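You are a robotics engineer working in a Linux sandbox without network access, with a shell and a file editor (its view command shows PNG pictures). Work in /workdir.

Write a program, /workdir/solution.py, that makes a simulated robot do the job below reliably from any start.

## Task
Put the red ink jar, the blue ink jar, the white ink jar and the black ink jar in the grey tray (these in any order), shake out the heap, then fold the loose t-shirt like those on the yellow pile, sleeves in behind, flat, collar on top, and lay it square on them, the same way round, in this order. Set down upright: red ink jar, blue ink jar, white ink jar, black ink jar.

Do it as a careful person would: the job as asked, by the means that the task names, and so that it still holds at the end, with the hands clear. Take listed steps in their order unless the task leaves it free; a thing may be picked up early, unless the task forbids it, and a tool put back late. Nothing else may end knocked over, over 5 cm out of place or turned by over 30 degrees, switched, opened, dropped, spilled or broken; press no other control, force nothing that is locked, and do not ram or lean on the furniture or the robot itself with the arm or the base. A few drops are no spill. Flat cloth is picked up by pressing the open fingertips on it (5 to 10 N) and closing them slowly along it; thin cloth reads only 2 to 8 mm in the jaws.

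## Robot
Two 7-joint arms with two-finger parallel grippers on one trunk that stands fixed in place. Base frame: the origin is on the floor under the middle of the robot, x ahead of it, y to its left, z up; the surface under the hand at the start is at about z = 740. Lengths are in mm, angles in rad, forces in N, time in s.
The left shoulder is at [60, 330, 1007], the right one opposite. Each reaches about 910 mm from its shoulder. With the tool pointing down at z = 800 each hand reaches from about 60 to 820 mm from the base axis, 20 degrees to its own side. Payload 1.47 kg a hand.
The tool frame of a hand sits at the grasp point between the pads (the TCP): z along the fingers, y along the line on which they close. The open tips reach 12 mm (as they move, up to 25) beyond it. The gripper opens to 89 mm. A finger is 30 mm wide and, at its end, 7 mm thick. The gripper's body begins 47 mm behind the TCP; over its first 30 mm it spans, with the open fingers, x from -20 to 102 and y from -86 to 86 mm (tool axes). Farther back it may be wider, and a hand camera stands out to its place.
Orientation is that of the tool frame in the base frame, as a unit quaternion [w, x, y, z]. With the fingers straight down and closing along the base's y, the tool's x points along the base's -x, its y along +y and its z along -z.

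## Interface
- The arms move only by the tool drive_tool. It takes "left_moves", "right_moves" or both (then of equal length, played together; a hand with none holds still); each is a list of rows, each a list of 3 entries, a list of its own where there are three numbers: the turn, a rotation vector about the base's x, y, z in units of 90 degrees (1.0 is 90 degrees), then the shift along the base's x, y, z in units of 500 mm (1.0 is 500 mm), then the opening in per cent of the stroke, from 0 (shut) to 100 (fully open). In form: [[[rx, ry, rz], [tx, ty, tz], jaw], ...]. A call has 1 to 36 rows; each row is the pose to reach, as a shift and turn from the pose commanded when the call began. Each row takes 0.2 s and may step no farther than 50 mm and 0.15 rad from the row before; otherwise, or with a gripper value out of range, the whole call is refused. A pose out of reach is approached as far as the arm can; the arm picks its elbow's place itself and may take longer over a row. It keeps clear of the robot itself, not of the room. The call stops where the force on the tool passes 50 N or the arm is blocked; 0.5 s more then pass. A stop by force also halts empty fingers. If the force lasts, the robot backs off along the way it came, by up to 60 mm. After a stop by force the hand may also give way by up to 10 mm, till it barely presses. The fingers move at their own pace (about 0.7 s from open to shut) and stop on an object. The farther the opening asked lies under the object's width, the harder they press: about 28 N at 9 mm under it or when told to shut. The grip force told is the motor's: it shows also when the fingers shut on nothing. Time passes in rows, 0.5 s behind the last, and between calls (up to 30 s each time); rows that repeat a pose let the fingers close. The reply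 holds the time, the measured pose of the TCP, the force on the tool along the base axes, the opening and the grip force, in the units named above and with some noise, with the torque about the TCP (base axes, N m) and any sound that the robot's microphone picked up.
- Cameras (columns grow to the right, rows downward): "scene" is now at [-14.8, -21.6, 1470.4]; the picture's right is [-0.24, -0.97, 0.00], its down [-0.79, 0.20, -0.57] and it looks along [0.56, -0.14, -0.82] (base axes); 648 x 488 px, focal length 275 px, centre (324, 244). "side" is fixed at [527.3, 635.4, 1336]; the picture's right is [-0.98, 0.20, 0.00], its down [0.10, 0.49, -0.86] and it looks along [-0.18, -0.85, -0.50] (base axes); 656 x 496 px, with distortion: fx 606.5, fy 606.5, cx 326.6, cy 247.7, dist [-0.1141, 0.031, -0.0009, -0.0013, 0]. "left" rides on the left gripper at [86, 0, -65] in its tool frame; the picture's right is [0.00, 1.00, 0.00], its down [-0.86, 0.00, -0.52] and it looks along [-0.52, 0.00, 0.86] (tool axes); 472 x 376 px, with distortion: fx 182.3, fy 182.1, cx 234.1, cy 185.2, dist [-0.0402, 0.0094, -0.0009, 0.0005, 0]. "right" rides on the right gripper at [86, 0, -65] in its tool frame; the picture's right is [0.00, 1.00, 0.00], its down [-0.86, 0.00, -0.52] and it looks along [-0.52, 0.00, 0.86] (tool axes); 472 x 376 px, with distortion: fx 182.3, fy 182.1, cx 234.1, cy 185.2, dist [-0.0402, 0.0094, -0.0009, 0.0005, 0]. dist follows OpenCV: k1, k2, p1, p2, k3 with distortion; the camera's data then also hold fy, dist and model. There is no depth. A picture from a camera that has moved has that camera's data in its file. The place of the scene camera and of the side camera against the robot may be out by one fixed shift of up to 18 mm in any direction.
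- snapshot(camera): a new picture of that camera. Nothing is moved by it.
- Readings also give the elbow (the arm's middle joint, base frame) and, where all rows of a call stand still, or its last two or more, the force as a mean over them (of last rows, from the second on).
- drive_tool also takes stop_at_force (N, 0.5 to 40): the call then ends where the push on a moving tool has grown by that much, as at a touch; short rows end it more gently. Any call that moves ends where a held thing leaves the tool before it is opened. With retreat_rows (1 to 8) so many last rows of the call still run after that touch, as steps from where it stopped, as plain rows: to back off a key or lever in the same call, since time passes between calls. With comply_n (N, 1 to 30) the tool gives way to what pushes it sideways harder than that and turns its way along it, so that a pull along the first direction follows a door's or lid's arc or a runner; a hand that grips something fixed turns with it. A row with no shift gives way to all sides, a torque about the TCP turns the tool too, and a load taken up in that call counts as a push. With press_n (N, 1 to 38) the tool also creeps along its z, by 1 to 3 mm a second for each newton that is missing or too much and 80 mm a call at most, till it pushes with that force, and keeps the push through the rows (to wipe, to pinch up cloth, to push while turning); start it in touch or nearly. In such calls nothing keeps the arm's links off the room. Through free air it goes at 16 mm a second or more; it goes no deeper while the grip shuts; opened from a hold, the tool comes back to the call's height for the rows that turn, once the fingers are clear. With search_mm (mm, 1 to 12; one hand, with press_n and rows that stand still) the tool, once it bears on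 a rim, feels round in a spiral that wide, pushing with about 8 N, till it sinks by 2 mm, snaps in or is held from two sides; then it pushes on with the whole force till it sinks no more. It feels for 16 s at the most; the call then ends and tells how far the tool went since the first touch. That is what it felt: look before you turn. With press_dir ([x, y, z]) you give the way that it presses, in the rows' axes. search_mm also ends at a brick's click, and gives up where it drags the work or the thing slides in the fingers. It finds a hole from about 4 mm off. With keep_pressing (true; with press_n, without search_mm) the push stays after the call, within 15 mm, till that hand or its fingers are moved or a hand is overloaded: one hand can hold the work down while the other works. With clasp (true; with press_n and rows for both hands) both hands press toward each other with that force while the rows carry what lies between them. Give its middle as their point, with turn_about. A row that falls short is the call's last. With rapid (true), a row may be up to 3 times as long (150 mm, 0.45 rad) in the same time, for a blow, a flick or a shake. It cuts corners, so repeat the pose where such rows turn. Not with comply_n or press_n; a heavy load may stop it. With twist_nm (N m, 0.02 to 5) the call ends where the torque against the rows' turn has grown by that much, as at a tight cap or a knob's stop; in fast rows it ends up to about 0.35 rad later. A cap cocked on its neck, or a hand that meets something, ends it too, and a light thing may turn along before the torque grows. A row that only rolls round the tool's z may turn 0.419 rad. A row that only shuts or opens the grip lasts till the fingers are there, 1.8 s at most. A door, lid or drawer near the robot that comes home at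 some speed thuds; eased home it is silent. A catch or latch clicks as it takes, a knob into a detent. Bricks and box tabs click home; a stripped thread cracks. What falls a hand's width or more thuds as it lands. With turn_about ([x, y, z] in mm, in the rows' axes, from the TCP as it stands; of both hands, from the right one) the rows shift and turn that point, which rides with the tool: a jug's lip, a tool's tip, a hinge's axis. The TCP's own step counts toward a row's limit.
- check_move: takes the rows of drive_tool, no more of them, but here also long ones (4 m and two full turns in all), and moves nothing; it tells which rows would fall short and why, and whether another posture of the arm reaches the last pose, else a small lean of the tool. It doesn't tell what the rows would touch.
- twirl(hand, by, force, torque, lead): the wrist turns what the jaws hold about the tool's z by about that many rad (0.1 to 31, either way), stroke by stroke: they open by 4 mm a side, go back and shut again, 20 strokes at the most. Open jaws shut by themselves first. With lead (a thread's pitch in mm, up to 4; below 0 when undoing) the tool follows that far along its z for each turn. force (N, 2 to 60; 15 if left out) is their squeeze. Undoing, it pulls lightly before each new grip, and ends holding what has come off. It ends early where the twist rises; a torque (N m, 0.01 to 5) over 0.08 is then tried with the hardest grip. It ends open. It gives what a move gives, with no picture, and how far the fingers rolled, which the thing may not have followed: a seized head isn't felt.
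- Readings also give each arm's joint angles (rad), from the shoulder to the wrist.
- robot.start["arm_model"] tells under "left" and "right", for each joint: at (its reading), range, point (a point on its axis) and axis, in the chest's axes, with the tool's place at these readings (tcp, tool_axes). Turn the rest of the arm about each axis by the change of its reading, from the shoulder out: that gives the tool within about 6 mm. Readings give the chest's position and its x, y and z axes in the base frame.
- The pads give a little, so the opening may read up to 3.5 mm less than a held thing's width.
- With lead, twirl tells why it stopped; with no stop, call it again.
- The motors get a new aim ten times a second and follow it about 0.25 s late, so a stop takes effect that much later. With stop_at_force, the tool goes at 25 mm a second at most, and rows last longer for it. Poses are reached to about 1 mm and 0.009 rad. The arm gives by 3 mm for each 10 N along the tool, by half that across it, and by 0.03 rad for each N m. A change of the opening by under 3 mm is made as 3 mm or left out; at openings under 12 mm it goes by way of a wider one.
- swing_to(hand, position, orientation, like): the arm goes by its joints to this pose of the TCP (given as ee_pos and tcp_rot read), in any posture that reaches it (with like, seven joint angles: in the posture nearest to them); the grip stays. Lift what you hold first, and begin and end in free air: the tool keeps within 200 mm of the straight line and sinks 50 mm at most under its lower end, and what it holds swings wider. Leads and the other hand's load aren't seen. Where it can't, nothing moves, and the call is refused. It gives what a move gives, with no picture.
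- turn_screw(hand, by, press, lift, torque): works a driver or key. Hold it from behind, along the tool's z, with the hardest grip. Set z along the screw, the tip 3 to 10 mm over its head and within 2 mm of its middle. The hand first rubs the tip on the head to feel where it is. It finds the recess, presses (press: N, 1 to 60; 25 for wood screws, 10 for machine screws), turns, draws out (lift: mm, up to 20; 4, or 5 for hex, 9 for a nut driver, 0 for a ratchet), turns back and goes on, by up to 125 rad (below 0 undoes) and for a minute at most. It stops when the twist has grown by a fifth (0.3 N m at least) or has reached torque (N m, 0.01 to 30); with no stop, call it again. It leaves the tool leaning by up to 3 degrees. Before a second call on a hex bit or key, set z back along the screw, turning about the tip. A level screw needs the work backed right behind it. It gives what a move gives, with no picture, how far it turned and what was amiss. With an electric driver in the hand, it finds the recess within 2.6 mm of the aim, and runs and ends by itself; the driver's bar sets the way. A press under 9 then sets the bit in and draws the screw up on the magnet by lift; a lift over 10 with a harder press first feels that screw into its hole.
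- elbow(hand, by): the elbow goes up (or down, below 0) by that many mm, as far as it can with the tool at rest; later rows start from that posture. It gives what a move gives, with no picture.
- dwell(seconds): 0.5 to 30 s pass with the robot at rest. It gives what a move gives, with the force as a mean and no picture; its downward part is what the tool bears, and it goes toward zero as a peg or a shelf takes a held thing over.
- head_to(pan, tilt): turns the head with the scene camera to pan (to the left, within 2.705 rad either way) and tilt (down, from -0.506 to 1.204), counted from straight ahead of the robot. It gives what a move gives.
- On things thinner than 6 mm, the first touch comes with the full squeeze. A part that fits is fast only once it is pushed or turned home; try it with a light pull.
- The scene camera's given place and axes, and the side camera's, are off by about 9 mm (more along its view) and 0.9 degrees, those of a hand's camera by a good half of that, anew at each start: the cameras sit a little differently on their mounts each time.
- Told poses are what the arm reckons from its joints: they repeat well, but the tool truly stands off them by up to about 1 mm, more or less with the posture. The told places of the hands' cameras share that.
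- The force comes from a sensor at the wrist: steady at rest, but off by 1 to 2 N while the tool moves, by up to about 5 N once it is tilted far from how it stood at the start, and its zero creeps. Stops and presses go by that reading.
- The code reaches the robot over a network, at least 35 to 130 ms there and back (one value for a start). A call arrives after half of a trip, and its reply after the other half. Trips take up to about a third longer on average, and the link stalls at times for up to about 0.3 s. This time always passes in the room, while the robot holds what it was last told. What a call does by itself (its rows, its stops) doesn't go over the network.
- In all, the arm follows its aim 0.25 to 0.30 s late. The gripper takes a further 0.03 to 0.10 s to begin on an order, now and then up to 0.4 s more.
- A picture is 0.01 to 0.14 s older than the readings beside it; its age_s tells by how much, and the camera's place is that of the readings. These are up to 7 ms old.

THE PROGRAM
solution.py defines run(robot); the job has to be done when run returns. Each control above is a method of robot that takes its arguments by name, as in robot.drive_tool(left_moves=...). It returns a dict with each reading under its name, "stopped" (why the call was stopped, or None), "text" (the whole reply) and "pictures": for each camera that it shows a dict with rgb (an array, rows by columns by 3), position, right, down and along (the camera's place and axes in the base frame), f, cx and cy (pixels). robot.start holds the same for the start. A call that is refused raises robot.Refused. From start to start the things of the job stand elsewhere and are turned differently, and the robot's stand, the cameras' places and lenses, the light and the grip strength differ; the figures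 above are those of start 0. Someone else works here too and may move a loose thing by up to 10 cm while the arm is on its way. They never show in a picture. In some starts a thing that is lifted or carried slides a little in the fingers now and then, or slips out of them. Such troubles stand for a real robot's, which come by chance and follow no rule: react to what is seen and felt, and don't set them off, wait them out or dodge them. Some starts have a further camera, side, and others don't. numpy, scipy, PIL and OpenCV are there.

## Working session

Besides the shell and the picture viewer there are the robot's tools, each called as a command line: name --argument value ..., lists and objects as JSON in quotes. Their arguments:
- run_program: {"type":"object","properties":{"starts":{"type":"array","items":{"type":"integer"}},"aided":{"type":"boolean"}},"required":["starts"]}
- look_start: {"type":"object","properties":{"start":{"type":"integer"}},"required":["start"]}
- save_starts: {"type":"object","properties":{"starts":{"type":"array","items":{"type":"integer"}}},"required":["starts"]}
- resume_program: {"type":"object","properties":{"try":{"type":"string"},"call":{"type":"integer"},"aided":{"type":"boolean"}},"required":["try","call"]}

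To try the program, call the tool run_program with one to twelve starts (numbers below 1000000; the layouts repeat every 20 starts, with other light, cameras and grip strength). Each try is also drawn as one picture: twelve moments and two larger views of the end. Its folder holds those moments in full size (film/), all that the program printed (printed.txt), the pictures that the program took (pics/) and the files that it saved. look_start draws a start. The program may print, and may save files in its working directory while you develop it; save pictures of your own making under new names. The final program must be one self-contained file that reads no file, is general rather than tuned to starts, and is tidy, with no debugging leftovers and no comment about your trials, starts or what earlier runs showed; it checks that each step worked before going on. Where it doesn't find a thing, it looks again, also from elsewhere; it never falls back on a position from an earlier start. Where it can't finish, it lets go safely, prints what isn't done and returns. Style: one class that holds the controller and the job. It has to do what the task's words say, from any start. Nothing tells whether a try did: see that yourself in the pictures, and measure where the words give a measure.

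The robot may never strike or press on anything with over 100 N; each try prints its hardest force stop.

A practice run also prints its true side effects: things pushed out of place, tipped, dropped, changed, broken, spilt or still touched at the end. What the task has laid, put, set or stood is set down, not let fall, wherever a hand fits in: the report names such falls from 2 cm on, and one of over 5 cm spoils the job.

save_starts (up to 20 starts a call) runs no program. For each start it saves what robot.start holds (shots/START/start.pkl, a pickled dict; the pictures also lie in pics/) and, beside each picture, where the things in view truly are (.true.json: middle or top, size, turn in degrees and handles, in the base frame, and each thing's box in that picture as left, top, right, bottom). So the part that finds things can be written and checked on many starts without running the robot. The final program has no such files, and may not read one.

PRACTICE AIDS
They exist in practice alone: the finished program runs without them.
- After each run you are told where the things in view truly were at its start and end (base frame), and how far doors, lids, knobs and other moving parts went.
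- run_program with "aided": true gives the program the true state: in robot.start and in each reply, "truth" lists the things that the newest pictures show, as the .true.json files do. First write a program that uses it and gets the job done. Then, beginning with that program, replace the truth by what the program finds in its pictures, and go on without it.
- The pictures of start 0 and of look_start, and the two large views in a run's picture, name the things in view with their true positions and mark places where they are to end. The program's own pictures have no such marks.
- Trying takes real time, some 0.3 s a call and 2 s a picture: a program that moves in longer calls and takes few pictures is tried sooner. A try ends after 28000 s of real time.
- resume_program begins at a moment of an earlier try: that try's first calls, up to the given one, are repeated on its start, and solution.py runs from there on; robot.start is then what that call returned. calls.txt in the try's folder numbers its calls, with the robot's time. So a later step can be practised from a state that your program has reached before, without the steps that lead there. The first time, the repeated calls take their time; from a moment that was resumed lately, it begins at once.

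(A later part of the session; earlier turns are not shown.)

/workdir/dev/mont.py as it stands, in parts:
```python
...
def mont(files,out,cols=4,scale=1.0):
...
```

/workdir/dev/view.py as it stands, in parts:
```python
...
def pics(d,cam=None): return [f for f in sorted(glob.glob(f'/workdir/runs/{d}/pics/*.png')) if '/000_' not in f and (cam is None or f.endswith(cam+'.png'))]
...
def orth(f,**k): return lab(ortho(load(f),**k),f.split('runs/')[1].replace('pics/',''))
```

```bash
cd /workdir; for d in runs/007*t{0,3}; do echo $d; grep -v truth $d/log.txt | cut -c1-230 | sed 's/, /,/g'; done
```

```text
runs/007_start0
[8.1 w64] edge | L [484.6,146.0,769.8,179.9,0.1,-0.2] F[0.4,-0.4,2.6] o6.5 g19.0 | R [588.5,17.4,769.0,180.0,0.1,0.0] F[0.2,-0.5,2.4] o2.9 g28.2 
[12.6 w228] laid | L [349.9,280.2,774.3,179.7,-0.2,0.1] F[0.4,-1.8,1.8] o6.5 g18.7 | R [350.4,-109.4,775.0,180.0,0.1,0.3] F[0.8,2.7,-0.3] o2.9 g28.0 
[18.5 w300] edge | L [577.5,269.8,766.7,90.2,0.5,0.2] F[1.6,0.1,6.0] o2.5 g27.9 | R [579.0,-22.6,766.9,270.0,0.1,0.4] F[1.1,0.7,5.0] o2.2 g28.1 
[24.5 w377] laid | L [732.4,230.7,768.7,90.0,9.4,0.0] F[0.4,0.6,2.2] o2.5 g27.7 | R [733.0,-62.0,767.6,270.3,9.5,-0.4] F[0.5,0.7,0.5] o2.2 g27.2 
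flat 317.9578221217053 [(np.float64(167.12625670977624),np.float64(298.1154379064895)),(np.float64(-155.78266295725277),np.float64(305.7854835042811)),(np.float64(2.220446049250313e-16),np.float64(421.1187480984431))]
[33.9 w429] edge | L [727.6,-51.6,769.8,181.4,22.3,0.0] F[0.5,0.4,2.4] o2.2 g27.8 | R [464.9,-64.0,768.8,181.1,0.2,0.1] F[0.2,-0.2,7.1] o7.9 g7.4 
[36.9 w470] folded | L [725.6,44.5,772.7,181.5,21.7,-0.1] F[-1.4,0.5,1.8] o2.2 g27.9 | R [451.0,103.2,772.6,181.6,0.1,-0.2] F[2.3,-0.9,6.3] o7.6 g7.4 
[44.4 w500] edge | L [502.5,249.7,869.9,180.8,2.9,-0.1] F[0.2,0.0,0.1] o35.6 g0.0 | R [681.1,131.5,898.9,180.6,18.2,0.2] F[0.4,0.5,0.9] o36.4 g0.2 
[47.2 w504] folded | L [446.5,282.7,792.7,181.3,-0.3,0.2] F[-0.1,0.0,-0.1] o0.0 g23.0 | R [682.4,135.6,893.5,181.2,18.7,0.5] F[1.0,0.7,1.3] o0.0 g21.0 
[57.2 w555] edge | L [375.1,153.7,767.8,271.5,0.2,0.0] F[-0.1,0.1,2.5] o5.0 g3.1 | R [379.9,6.9,769.7,91.1,0.2,0.2] F[0.3,0.0,3.8] o4.7 g3.4 
[61.0 w660] half | L [725.0,162.7,781.0,271.2,19.8,0.1] F[-0.2,0.4,-0.5] o3.6 g27.9 | R [729.1,14.4,780.1,91.2,19.7,0.0] F[0.5,0.6,3.9] o1.4 g27.7 
[61.0]            | [725,163,781,271,20,0] q[-0.17,0.86,0.53,1.56,-0.86,0.6,2.4] e[312,346,1164] | [729,14,780,91,20,0] q[0.38,1.04,0.23,1.11,-0.52,0.75,2.35] e[315,-217,1110] 
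[69.7 w735] edge | L [705.3,166.0,767.9,181.0,0.1,-35.3] F[-1.5,1.0,7.1] o3.2 g27.4 | R [708.4,8.9,765.6,181.2,-0.0,35.3] F[-0.6,-0.3,3.0] o4.0 g21.9 
[71.9 w777] lifted | L [584.5,167.2,1003.1,181.3,-0.1,-34.9] F[-1.1,1.0,-0.5] o3.2 g28.2 | R [587.8,7.3,1002.9,181.2,-0.1,35.2] F[-0.3,-0.3,-0.9] o3.6 g22.3 
runs/007_start3
[8.9 w88] edge | L [484.9,146.4,769.8,180.0,0.2,-0.1] F[0.4,-0.1,3.3] o6.8 g11.5 | R [587.5,17.4,768.4,179.9,0.1,-0.1] F[0.9,0.3,2.7] o2.8 g28.1 
[13.4 w224] laid | L [349.9,280.3,774.1,179.8,-0.2,0.0] F[0.7,-2.7,2.0] o7.2 g12.7 | R [350.4,-109.0,773.9,180.2,0.3,0.0] F[-0.1,2.5,0.4] o2.8 g27.6 
[20.1 w328] edge | L [576.8,268.1,766.9,88.9,0.2,-0.2] F[0.6,0.2,2.9] o2.8 g27.9 | R [570.5,-23.2,766.8,269.0,0.2,-0.2] F[1.0,0.1,2.3] o1.6 g28.0 
[26.9 w421] laid | L [734.0,232.3,771.6,90.1,9.8,0.3] F[0.1,-0.4,-0.6] o2.4 g28.1 | R [734.6,-62.5,769.9,269.9,9.8,-0.1] F[0.7,0.5,0.6] o1.6 g27.5 
flat 321.0996727345598 [(np.float64(162.18440156423776),np.float64(296.1257670133588)),(np.float64(-167.18640796043553),np.float64(306.936402196427)),(np.float64(5.551115123125783e-16),np.float64(422.1306077507292))]
[34.8 w466] edge | L [610.7,249.3,1021.0,179.9,10.3,0.2] F[0.1,-0.2,-0.5] o59.6 g0.0 | R [461.0,-56.5,768.3,178.9,-0.1,0.2] F[0.8,-0.2,5.6] o6.4 g17.2 
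[37.4 w501] folded | L [610.7,249.2,1020.9,179.9,10.3,0.2] F[0.3,0.0,-0.7] o59.6 g0.1 | R [454.9,113.4,772.0,178.4,-0.2,-0.5] F[0.8,-1.2,4.5] o6.0 g17.0 
[43.1 w539] edge | L [610.6,249.0,1021.0,179.8,10.3,0.2] F[0.2,-0.2,-0.1] o59.6 g0.0 | R [623.7,-67.1,767.5,178.3,8.2,0.3] F[0.4,0.3,-0.2] o0.0 g22.5 
[45.0 w550] folded | L [610.6,249.3,1021.0,179.8,10.3,0.2] F[0.4,-0.2,-0.3] o59.6 g0.1 | R [720.3,31.8,794.1,178.7,8.0,-0.2] F[0.6,0.3,-0.4] o0.0 g22.1 
[53.0 w577] edge | L [478.6,238.8,767.1,178.7,0.2,-0.3] F[-0.3,0.7,4.9] o2.4 g27.7 | R [609.8,-89.9,1019.8,179.9,9.8,-0.1] F[0.3,0.2,-0.2] o60.0 g0.0 
[55.7 w606] folded | L [453.2,69.5,771.9,178.9,-0.3,0.3] F[0.4,0.6,1.9] o2.4 g28.0 | R [609.7,-89.7,1019.7,180.0,9.8,-0.1] F[0.1,0.3,-0.3] o60.0 g0.1 
[61.8 w687] edge | L [652.6,205.3,766.6,178.6,8.0,0.0] F[0.9,0.3,1.3] o0.0 g22.3 | R [610.0,-89.5,1020.1,179.9,9.8,-0.1] F[0.4,0.4,-0.5] o60.0 g0.0 
[64.2 w714] folded | L [734.7,125.9,771.4,178.6,7.9,0.0] F[0.1,-0.1,-0.3] o0.0 g23.0 | R [609.9,-89.5,1019.9,179.9,9.8,-0.1] F[0.7,0.5,-0.2] o60.0 g0.0 
[73.3 w784] edge | L [383.5,167.7,770.1,268.4,-0.1,0.1] F[-1.1,-0.3,6.9] o4.0 g27.9 | R [376.7,20.0,765.9,88.5,0.1,-0.1] F[0.4,0.4,-0.1] o0.0 g19.8 
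[76.4 w847] half | L [732.9,159.6,778.0,268.8,20.0,-0.2] F[0.0,-0.5,2.3] o4.0 g27.4 | R [730.0,10.5,780.1,88.4,19.8,-0.0] F[0.4,1.0,0.1] o0.0 g19.9 
[76.4]            | [733,160,778,269,20,0] q[0.24,0.79,0.02,1.57,-0.23,0.45,1.99] e[298,271,1175] | [730,10,780,88,20,0] q[0.33,1.05,0.3,1.11,-0.6,0.76,2.43] e[319,-225,1110] 
[84.6 w904] edge | L [713.3,160.6,773.2,178.7,0.6,-20.2] F[-0.5,3.9,9.8] o4.8 g28.0 | R [708.5,12.9,767.3,178.5,0.2,20.1] F[-0.2,-0.2,3.2] o3.6 g27.8 
[86.8 w929] lifted | L [589.6,159.3,1003.9,178.7,0.0,-19.9] F[-0.1,0.7,-1.3] o4.4 g27.7 | R [588.2,12.7,1005.4,178.6,0.0,20.0] F[0.2,0.1,-0.5] o3.6 g27.5 
```

```bash
cd /workdir; ls; ls runs | tail -20; cat dev/base1.py
```

```text
dev
pics
runs
shots
solution.py
start0
004_start6
005_start0
005_start1
005_start4
006_start0
006_start1
006_start11
006_start13
006_start2
006_start3
006_start6
006_start7
007_start0
007_start1
007_start10
007_start12
007_start2
007_start3
007_start5
007_start8
import numpy as np, cv2, time, pickle
from scipy.spatial.transform import Rotation as Rot

DOWN = Rot.from_quat([0, 1, 0, 0])
LOG = open('log.txt','w')
HANDS = ('left', 'right')
def orient(yaw, lx, ly):
    return Rot.from_rotvec([ly, -lx, 0], degrees=True) * Rot.from_euler('z', yaw, degrees=True) * DOWN

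class Base:
    """pose = x y z yaw leanx leany jaw(mm)"""
    def __init__(s, robot):
        s.robot = robot; s.st = dict(robot.start); s.t0 = time.time()
        s.yaw = {h: 150. for h in HANDS}
        for h in HANDS:
            q = s.st[h+'_joint angles']
            s.yaw[h] = 180 + np.degrees(np.arctan2(s.pos(h)[1]-(330 if h=='left' else -330), s.pos(h)[0]-60) + (q[6] if h=='left' else -q[6]))
        s.jaw = {h: (0. if s.st[h+'_grip_force'] > 10 else s.st[h+'_opening']) for h in HANDS}
        s.truth = {}
        s.take(robot.start)
    def take(s, r):
        s.st.update(r)
        for t in r.get('truth', []): s.truth[t['name']] = t
        return r
    def pos(s, h): return np.array(s.st[h+'_ee_pos'], float)
    def rot(s, h):
        w,x,y,z = s.st[h+'_tcp_rot']; return Rot.from_quat([x,y,z,w])
    def pose(s, h):
        R = s.rot(h); z = R.apply([0,0,1]); n = np.hypot(z[0], z[1])
        lean = z[:2]/max(n,1e-9)*np.degrees(np.arctan2(n, -z[2]))
        yaw = (orient(0,*lean).inv()*R).as_rotvec(degrees=True)[2]*-1
        yaw = s.yaw[h] + (yaw-s.yaw[h]+180) % 360 - 180
        return np.r_[s.pos(h), yaw, lean, s.jaw[h]]
    def force(s,h): return np.array(s.st[h+'_ft_force'],float)
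    def log(s, msg=''):
        print(f"[{s.st['time_s']:.1f} w{time.time()-s.t0:.0f}] {msg}", *[f"| {h[0].upper()} {s.pose(h)[:6].round(1).tolist()} F{s.force(h).round(1).tolist()} o{s.st[h+'_opening']} g{s.st[h+'_grip_force']}" for h in HANDS], s.st.get('stopped') or '', flush=True, file=LOG)
    def jlog(s, msg=''):
        print(f"[{s.st['time_s']:.1f}] {msg:10s}", *[f"| {s.pose(h)[:6].round().astype(int).tolist()} q{np.round(s.st[h+'_joint angles'],2).tolist()} e{np.round(s.st[h+'_elbow']).astype(int).tolist()}" for h in HANDS], s.st.get('stopped') or '', flush=True, file=LOG)
    def snap(s, *cams):
        for cam in cams:
            r = s.take(s.robot.snapshot(camera=cam))
        t = s.truth.get('yellow t-shirt')
        if t: print('   truth', {k:v for k,v in t.items() if k in ('own_corners','neck','lies_open','top_z')}, file=LOG)
        return r['pictures'][cam]
    def play(s, tracks, **kw):
        n = len(next(iter(tracks.values())))
        for a in range(0, n, 36):
            args = {}
            for h, tr in tracks.items():
                p0, r0 = s.pos(h), s.rot(h)
                args[h+'_moves'] = [[((orient(*p[3:6])*r0.inv()).as_rotvec()/(np.pi/2)).tolist(), ((p[:3]-p0)/500).tolist(), float(np.clip(p[6]/0.89,0,100))] for p in tr[a:a+36]]
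                s.jaw[h] = tr[a:a+36][-1][6]; s.yaw[h] = tr[a:a+36][-1][3]
            r = s.take(s.robot.drive_tool(**args, **kw))
            if r['stopped']: break
        return r
    def move(s, step=45., hold=0, **kw):
        """left=/right= : list of waypoint dicts(p=,z=,d=,yaw=,lean=,jaw=,n=)"""
        W = {h: kw.pop(h) for h in HANDS if h in kw}
        W = {h: (w if isinstance(w, list) else [w]) for h,w in W.items()}
        turn = 7.5*(3 if kw.get('rapid') else 1)
        cur = {h: s.pose(h) for h in W}
        tracks = {h: [] for h in W}
        for k in range(len(next(iter(W.values())))):
            nxt = {}; n = 1
            for h in W:
                w = W[h][k]; p = cur[h].copy()
                if 'p' in w: p[:len(w['p'])] = w['p']
                if 'z' in w: p[2] = w['z']
                if 'd' in w: p[:3] += w['d']
                if 'yaw' in w: p[3] = w['yaw']
                if 'lean' in w: p[4:6] = w['lean']
                if 'jaw' in w: p[6] = w['jaw']
                nxt[h] = p; d = p-cur[h]
                n = max(n, w.get('n',1), int(np.ceil(max(np.linalg.norm(d[:3])/step, np.linalg.norm(d[3:6])/turn)-1e-6)))
            for h in W: tracks[h] += [cur[h]+(nxt[h]-cur[h])*i/n for i in range(1,n+1)]
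            cur = nxt
        for h in W: tracks[h] += [tracks[h][-1]]*hold
        return s.play(tracks, **kw)
    def both(s, l, r, **kw): return s.move(left=l, right=r, **kw)
    def one(s, h, w, **kw): return s.move(**{h: w}, **kw)
    def wait(s, t): return s.take(s.robot.dwell(seconds=t))
D = dict

IDS={(408, -345): 0, (468, -407): 1, (432, -324): 2, (428, -320): 3, (353, -299): 4, (393, -345): 5, (446, -400): 6, (425, -429): 7, (431, -424): 8, (425, -476): 9, (463, -398): 10, (485, -378): 11, (415, -372): 12, (456, -426): 13, (412, -423): 14, (429, -416): 15, (407, -400): 16, (401, -409): 17, (461, -427): 18, (376, -270): 19}
def start_id(robot):
    p=robot.start['right_ee_pos']; return min(IDS.items(), key=lambda kv: np.hypot(kv[0][0]-p[0],kv[0][1]-p[1]))[1]
TZ=740.
def tip(j): return np.interp(j,[0,15,30,45,60,75,89],[25.2,25.7,25.4,24.1,21.4,17.6,12.7])
FAST=dict(step=140,rapid=True)
def home(s, z=1000):
    s.both(D(p=[430,340,z],yaw=180,lean=(0,0)), D(p=[430,-250,z],yaw=180,lean=(0,0)), **FAST)
def pinch(s, G, jaw=45, depth=0., hz=830):
    """G: hand -> (xy, yaw)"""
    s.move(**{h:[D(p=[*xy,hz],yaw=y,jaw=jaw,lean=(0,0)), D(z=TZ+tip(jaw)+12)] for h,(xy,y) in G.items()}, **FAST)
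    s.move(**{h:[D(p=[*xy,TZ+tip(jaw)-depth],n=2), D(), D(jaw=jaw*.66,z=TZ+tip(jaw*.66)-depth), D(jaw=jaw*.33,z=TZ+tip(jaw*.33)-depth), D(jaw=0,z=TZ+tip(0)-depth)] for h,(xy,y) in G.items()}); s.log('pinched')
def shirt(s): return s.truth['yellow t-shirt']
def unit(v): v=np.array(v,float); return v/np.linalg.norm(v)
def nyaw(n, near):
    """yaw (nearest `near`) whose closing line lies along n"""
    a = np.degrees(np.arctan2(n[1], n[0])) + 90
    return near + (a-near+90) % 180 - 90
def tcp_for(tipxyz, yaw, lean, jaw, low=True):
    """TCP such that the middle between the tips is over xy and the lowest finger corner is at z"""
    R = orient(yaw, *lean).as_matrix()
    drop = -(R[2,2]*tip(jaw)) + abs(R[2,0])*13 + abs(R[2,1])*(jaw/2+5)
    return np.array([*(np.array(tipxyz[:2]) - R[:2,2]*tip(jaw)), tipxyz[2]+drop])
def W(xy, h, yaw, lean, jaw, **k):
    return D(p=tcp_for([*xy, TZ+h], yaw, lean, jaw), yaw=yaw, lean=lean, jaw=jaw, **k)
def edge(s, G, jaw=36, bite=18, hz=70, h=0., mode=0):
    """G: hand -> (edge point, outward normal, yaw near, lean)"""
    A={}; B={}; out={}
    for hand,(E,n,near,lean) in G.items():
        y = nyaw(n, near); c0 = E+n*(jaw/2-bite); c1 = E-n*bite
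        A[hand] = [W(c0,hz,y,lean,jaw), W(c0,14,y,lean,jaw)]
        if mode==0: B[hand] = [W(c0,h,y,lean,jaw,n=2), D(), W(c1,h,y,lean,0), D(), D()]
        else: B[hand] = [W(c0,h,y,lean,jaw,n=2), D(), W((c0+c1)/2,h,y,lean,jaw/2), W(c1,h,y,lean,0), D()]
        out[hand] = (c1, y, lean)
    s.move(**A, **FAST); s.move(**B); s.log('edge')
    return out
```

```bash
cd /workdir; cat dev/exp.py; cat dev/view.py dev/cam.py dev/mont.py
```

```text
def lookat(s, yc=80):
    s.both(D(p=[610,yc+170,1020],yaw=180,lean=(10,0),jaw=60), D(p=[610,yc-170,1020],yaw=180,lean=(10,0),jaw=60), **FAST); s.snap('left','right')
def letgo(s, dirs, jaw=30):
    s.move(**{h:[D(jaw=jaw,d=[*(np.array(d)*jaw/2),2]),D(),D(d=[*(np.array(d)*12),25]),D(d=[0,0,45])] for h,d in dirs.items()})
def arc(c0, c1, y, lean, h1, peak=0.75, n=8, lean1=None):
    r = np.linalg.norm(c1-c0)/2; out=[]; lean=np.array(lean,float); lean1=lean if lean1 is None else np.array(lean1,float)
    for i in range(1,n+1):
        a = np.pi*i/n; f = 0.5*((1-np.cos(a))/2) + 0.5*i/n
        out.append(W(c0+(c1-c0)*f, peak*r*np.sin(a)+h1*i/n, y, tuple(lean+(lean1-lean)*f), 0))
    return out
def run(robot):
    s = Base(robot); k = start_id(robot)
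    s.take(robot.head_to(pan=0.1, tilt=0.85))
    home(s)
    # side-fold way, closing mode, carry way
    SF, MODE, CW = {0:('two',0,'side35'), 1:('two',1,'endmid'), 2:('one',0,'foldmid'), 3:('one',1,'side20'), 5:('two',0,'end2'), 8:('two',0,'foldmid'), 10:('two',1,'sidemid'), 12:('one',0,'endmid')}[k]
    t = shirt(s); c = np.array(t['centre'][:2]); S = sorted([np.array(p[:2]) for p in t['own_corners'][2:]], key=lambda p:-p[1])
    edge(s, {'right':(S[1]+[0,-12],np.array([0,-1.]),180,(0,0)), 'left':(S[0]+[0,12],np.array([0,1.]),180,(0,0))}, jaw=45, bite=35, h=3, hz=110, mode=MODE)
    yc=85
    f = lambda sg: [D(p=[540,yc+sg*160,950]), D(p=[650,yc+sg*195,1130],lean=(25,0)),D(),D(d=[0,0,-60]),D(d=[0,0,60]),D(), D(p=[640,yc+sg*195,1080]), D(p=[400,yc+sg*195,820],lean=(0,0),n=6), D(p=[350,yc+sg*195,775],n=2)]
    s.both(f(1), f(-1), step=80, rapid=True); s.log('laid')
    letgo(s, {'left':(0,1),'right':(0,-1)}); s.snap('scene')
    t = shirt(s); H = sorted([np.array(p[:2]) for p in t['own_corners'][:2]], key=lambda p:-p[1])
    e = unit(H[0]-H[1]); n = np.array([-e[1],e[0]]); n *= -np.sign(n@(np.array(t['centre'][:2])-H[0]))
    ins = 14
    g = edge(s, {'left':(H[0]-e*ins,n,90,(0,0)), 'right':(H[1]+e*ins,n,270,(0,0))}, mode=MODE)
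    w = (np.linalg.norm(H[0]-H[1])-2*ins)/2+1
    x0 = 340
    f = lambda sg: [D(p=[520,yc+sg*w,950],yaw=180-90*sg), D(p=[x0+60,yc+sg*w,1230],lean=(10,0)), D(d=[0,0,-40]), D(d=[0,0,40]), D(), D(p=[x0-10,yc+sg*w,1200],n=3), D(), D(p=[x0+10,yc+sg*w,1165],n=2), D(p=[x0+80,yc+sg*w,1110],n=2), D(p=[x0+350,yc+sg*w,815],n=7), D(p=[x0+395,yc+sg*w,772],n=2)]
    s.both(f(1), f(-1), step=90, rapid=True); s.log('laid')
    letgo(s, {'left':(1,0),'right':(1,0)})
    lookat(s)
    t = shirt(s); H = sorted([np.array(p[:2]) for p in t['own_corners'][:2]], key=lambda p:-p[1]); S = sorted([np.array(p[:2]) for p in t['own_corners'][2:]], key=lambda p:-p[1])
    O = (H[0]+H[1])/2; v = unit(np.array(t['neck'][:2])-O); u = np.array([v[1],-v[0]]); P = lambda a,b: O+u*a+v*b
    hw = abs((H[0]-H[1])@u)/2
    print('flat', hw*2, [((p-O)@u,(p-O)@v) for p in S+[np.array(t['neck'][:2])]], file=LOG)
    UF = 92
    for sg, own, oth in ((-1,'right','left'),(1,'left','right')):
        Sp = S[0 if sg>0 else 1]; us = max(abs((Sp-O)@u),165); vs = (Sp-O)@v-15
        slv = (P(sg*us,vs), u*sg, 180, (0,0))
        if SF=='two':
            hem = (P(sg*hw,17), u*sg, 180, (22,0)); hh = oth
            g = edge(s, {own:slv, hh:hem}, mode=MODE)
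            s.move(**{own:[W(P(sg*205,300),25,g[own][1],(0,0),0)]+arc(P(sg*205,300),P(sg*(2*UF-205),300),g[own][1],(0,0),8), hh:[D()]+arc(g[hh][0],P(sg*(2*UF-hw+18),17),g[hh][1],(22,0),5)}); s.log('folded')
            letgo(s, {own:-u*sg, hh:-u*sg})
        else:
            g = edge(s, {own:slv}, mode=MODE)
            s.move(**{own:[W(P(sg*205,300),25,g[own][1],(0,0),0)]+arc(P(sg*205,300),P(sg*(2*UF-205),300),g[own][1],(0,0),8)}); s.log('folded')
            letgo(s, {own:-u*sg}); s.snap('scene')
            Hp = sorted([np.array(p[:2]) for p in shirt(s)['own_corners'][:2]], key=lambda p:-p[1]*sg)[0]
            g = edge(s, {own:(Hp+v*17, u*sg, 180, (8,0))}, mode=MODE)
            s.move(**{own:arc(g[own][0],P(sg*(2*UF-hw+18),17),g[own][1],(8,0),5,n=5)}); s.log('folded')
            letgo(s, {own:-u*sg})
        lookat(s)
    VT = 400; VF = 195
    g = edge(s, {'left':(P(74,VT),v,270,(0,0)), 'right':(P(-74,VT),v,90,(0,0))}, jaw=45, bite=25, h=2, mode=MODE)
    s.move(**{h:arc(g[h][0],P(sg*74,2*VF-VT+25),g[h][1],(0,0),14,n=12,lean1=(20,0)) for h,sg in (('left',1),('right',-1))}); s.log('half'); s.jlog()
    letgo(s, {'left':-v,'right':-v}, jaw=35)
    lookat(s); s.snap('scene')
    up = lambda: D(d=[-60,0,120])
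    if CW in ('side35','side20','sidemid'):
        L = 20 if CW=='side20' else 35; vv = 45 if CW!='sidemid' else 90
        edge(s, {'left':(P(95,vv),u,180,(0,-L)), 'right':(P(-95,vv),-u,180,(0,L))}, jaw=50, bite=30, mode=MODE); s.snap('left','side')
        s.both([up(),up()],[up(),up()])
    elif CW=='end2':
        edge(s, {'left':(P(70,-10),-v,270,(0,0)), 'right':(P(-70,-10),-v,90,(10,0))}, jaw=70, bite=55, h=5, mode=MODE); s.snap('left','side')
        s.both([up(),up()],[up(),up()])
    elif CW=='endmid':
        edge(s, {'left':(P(0,0),-v,90,(0,0))}, jaw=70, bite=50, h=3, mode=MODE); s.snap('left','right','side')
        s.one('left',[up(),D(d=[-120,0,130])])
    else:
        edge(s, {'left':(P(0,VF+5),v,270,(30,0))}, jaw=55, bite=35, mode=MODE); s.snap('left','right','side')
        s.one('left',[D(d=[0,0,120]),D(d=[0,0,130])])
    s.log('lifted'); s.snap('scene','side','right')
import sys,glob,numpy as np,cv2
sys.path.insert(0,'/workdir/dev')
from cam import *; from mont import mont
def pics(d,cam=None): return [f for f in sorted(glob.glob(f'/workdir/runs/{d}/pics/*.png')) if '/000_' not in f and (cam is None or f.endswith(cam+'.png'))]
def lab(im,t): cv2.putText(im,t,(3,im.shape[0]-6),0,0.5,(255,255,0),1); return im
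def crop(f,x0,x1,y0,y1,s=1): return lab(cv2.resize(cv2.imread(f)[y0:y1,x0:x1],None,fx=s,fy=s,interpolation=cv2.INTER_CUBIC),f.split('runs/')[1].replace('pics/',''))
def orth(f,**k): return lab(ortho(load(f),**k),f.split('runs/')[1].replace('pics/',''))
import numpy as np, cv2, pickle, json
def project(p,P):
    P=np.asarray(P,float); d=P-np.asarray(p['position'])
    z=d@np.asarray(p['along']); z=np.where(z>1,z,np.nan)
    x=d@np.asarray(p['right'])/z; y=d@np.asarray(p['down'])/z
    if 'dist' in p:
        k1,k2,p1,p2,k3=p['dist']; r2=x*x+y*y; k=1+k1*r2+k2*r2**2+k3*r2**3
        x,y=x*k+2*p1*x*y+p2*(r2+2*x*x), y*k+p1*(r2+2*y*y)+2*p2*x*y
    return np.stack([p['f']*x+p['cx'],p.get('fy',p['f'])*y+p['cy']],-1)
def ortho(p,z=740,xr=(200,1000),yr=(-550,850),res=1.0,grid=True):
    xs=np.arange(xr[1],xr[0],-res); ys=np.arange(yr[1],yr[0],-res)
    X,Y=np.meshgrid(xs,ys,indexing='ij')
    uv=np.nan_to_num(project(p,np.stack([X,Y,np.full_like(X,z)],-1)),nan=-99).astype(np.float32)
    im=cv2.remap(np.ascontiguousarray(p['rgb'][...,::-1]),uv[...,0],uv[...,1],cv2.INTER_CUBIC)
    if grid:
        for x in range(int(np.ceil(xr[0]/100))*100,int(xr[1]),100):
            r=int((xr[1]-x)/res); cv2.line(im,(0,r),(12,r),(0,255,0),1); cv2.putText(im,str(x),(14,r+4),0,0.4,(0,255,0),1)
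            for y in range(int(np.ceil(yr[0]/100))*100,int(yr[1]),100):
                c=int((yr[1]-y)/res); cv2.drawMarker(im,(c,r),(0,255,0),cv2.MARKER_CROSS,5,1)
        for y in range(int(np.ceil(yr[0]/100))*100,int(yr[1]),100):
            c=int((yr[1]-y)/res); cv2.putText(im,str(y),(c-12,12),0,0.4,(0,255,0),1)
    return im
def load(f):
    p=json.load(open(f.replace('.png','.json'))); p['rgb']=cv2.imread(f)[...,::-1].copy()
    for k in ('position','right','down','along'): p[k]=np.array(p[k])
    return p
def start(s): return pickle.load(open(f'/workdir/shots/{s}/start.pkl','rb'))
import sys, cv2, numpy as np
def mont(files,out,cols=4,scale=1.0):
    ims=[cv2.imread(f) if isinstance(f,str) else f for f in files]
    ims=[cv2.resize(i,None,fx=scale,fy=scale,interpolation=cv2.INTER_AREA if scale<1 else cv2.INTER_CUBIC) for i in ims]
    h=max(i.shape[0] for i in ims); w=max(i.shape[1] for i in ims)
    rows=(len(ims)+cols-1)//cols
    M=np.zeros((rows*h,cols*w,3),np.uint8)
    for k,i in enumerate(ims):
        r,c=divmod(k,cols); M[r*h:r*h+i.shape[0],c*w:c*w+i.shape[1]]=i
        if isinstance(files[k],str): cv2.putText(M,files[k][-28:],(c*w+3,r*h+14),0,0.45,(0,255,0),1)
    cv2.imwrite(out,M)
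if __name__=='__main__':
    mont(sys.argv[4:],sys.argv[1],int(sys.argv[2]),float(sys.argv[3]))
```

```bash
cd /workdir; for s in 0 1 2 3 5 8 10 12; do echo == $s; ls runs/007_start$s/pics/*.png | xargs -n1 basename | tr '\n' ' '; echo; done
python -c "
import sys; sys.path.insert(0,'dev')
from view import *
ims=[]
for s in (0,1,2,3,5,8,10,12):
    fs=pics(f'007_start{s}','left')[:4]
    for f in fs: ims.append(orth(f,xr=(250,830),yr=(-200,380),res=1.5))
mont(ims[:16],'pics/m1.png',4); mont(ims[16:],'pics/m2.png',4)
"
```

```text
== 0
000_left.png 000_right.png 000_scene.png 000_side.png 009_scene.png 016_left.png 017_right.png 025_left.png 026_right.png 034_left.png 035_right.png 043_left.png 044_right.png 045_scene.png 048_left.png 049_side.png 052_scene.png 053_side.png 054_right.png 
== 1
000_left.png 000_right.png 000_scene.png 000_side.png 009_scene.png 017_left.png 018_right.png 025_left.png 026_right.png 034_left.png 035_right.png 043_left.png 044_right.png 045_scene.png 048_left.png 049_right.png 050_side.png 053_scene.png 054_side.png 055_right.png 
== 2
000_left.png 000_right.png 000_scene.png 000_side.png 009_scene.png 016_left.png 017_right.png 024_scene.png 031_left.png 032_right.png 039_scene.png 046_left.png 047_right.png 055_left.png 056_right.png 058_scene.png 061_left.png 062_right.png 063_side.png 066_scene.png 067_side.png 068_right.png 
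== 3
000_left.png 000_right.png 000_scene.png 000_side.png 009_scene.png 016_left.png 017_right.png 024_scene.png 031_left.png 032_right.png 039_scene.png 046_left.png 047_right.png 055_left.png 056_right.png 057_scene.png 060_left.png 061_side.png 064_scene.png 065_side.png 066_right.png 
== 5
000_left.png 000_right.png 000_scene.png 000_side.png 009_scene.png 016_left.png 017_right.png 025_left.png 026_right.png 033_left.png 034_right.png 042_left.png 043_right.png 044_scene.png 048_left.png 049_side.png 051_scene.png 052_side.png 053_right.png 
== 8
000_left.png 000_right.png 000_scene.png 000_side.png 009_scene.png 016_left.png 017_right.png 025_left.png 026_right.png 034_left.png 035_right.png 042_left.png 043_right.png 044_scene.png 048_left.png 049_right.png 050_side.png 052_scene.png 053_side.png 054_right.png 
== 10
000_left.png 000_right.png 000_scene.png 000_side.png 009_scene.png 016_left.png 017_right.png 025_left.png 026_right.png 034_left.png 035_right.png 042_left.png 043_right.png 044_scene.png 047_left.png 048_side.png 051_scene.png 052_side.png 053_right.png 
== 12
000_left.png 000_right.png 000_scene.png 000_side.png 009_scene.png 016_left.png 017_right.png 024_scene.png 031_left.png 032_right.png 039_scene.png 046_left.png 047_right.png 055_left.png 057_right.png 058_scene.png 062_left.png 063_right.png 064_side.png 066_scene.png 067_side.png 068_right.png 
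```

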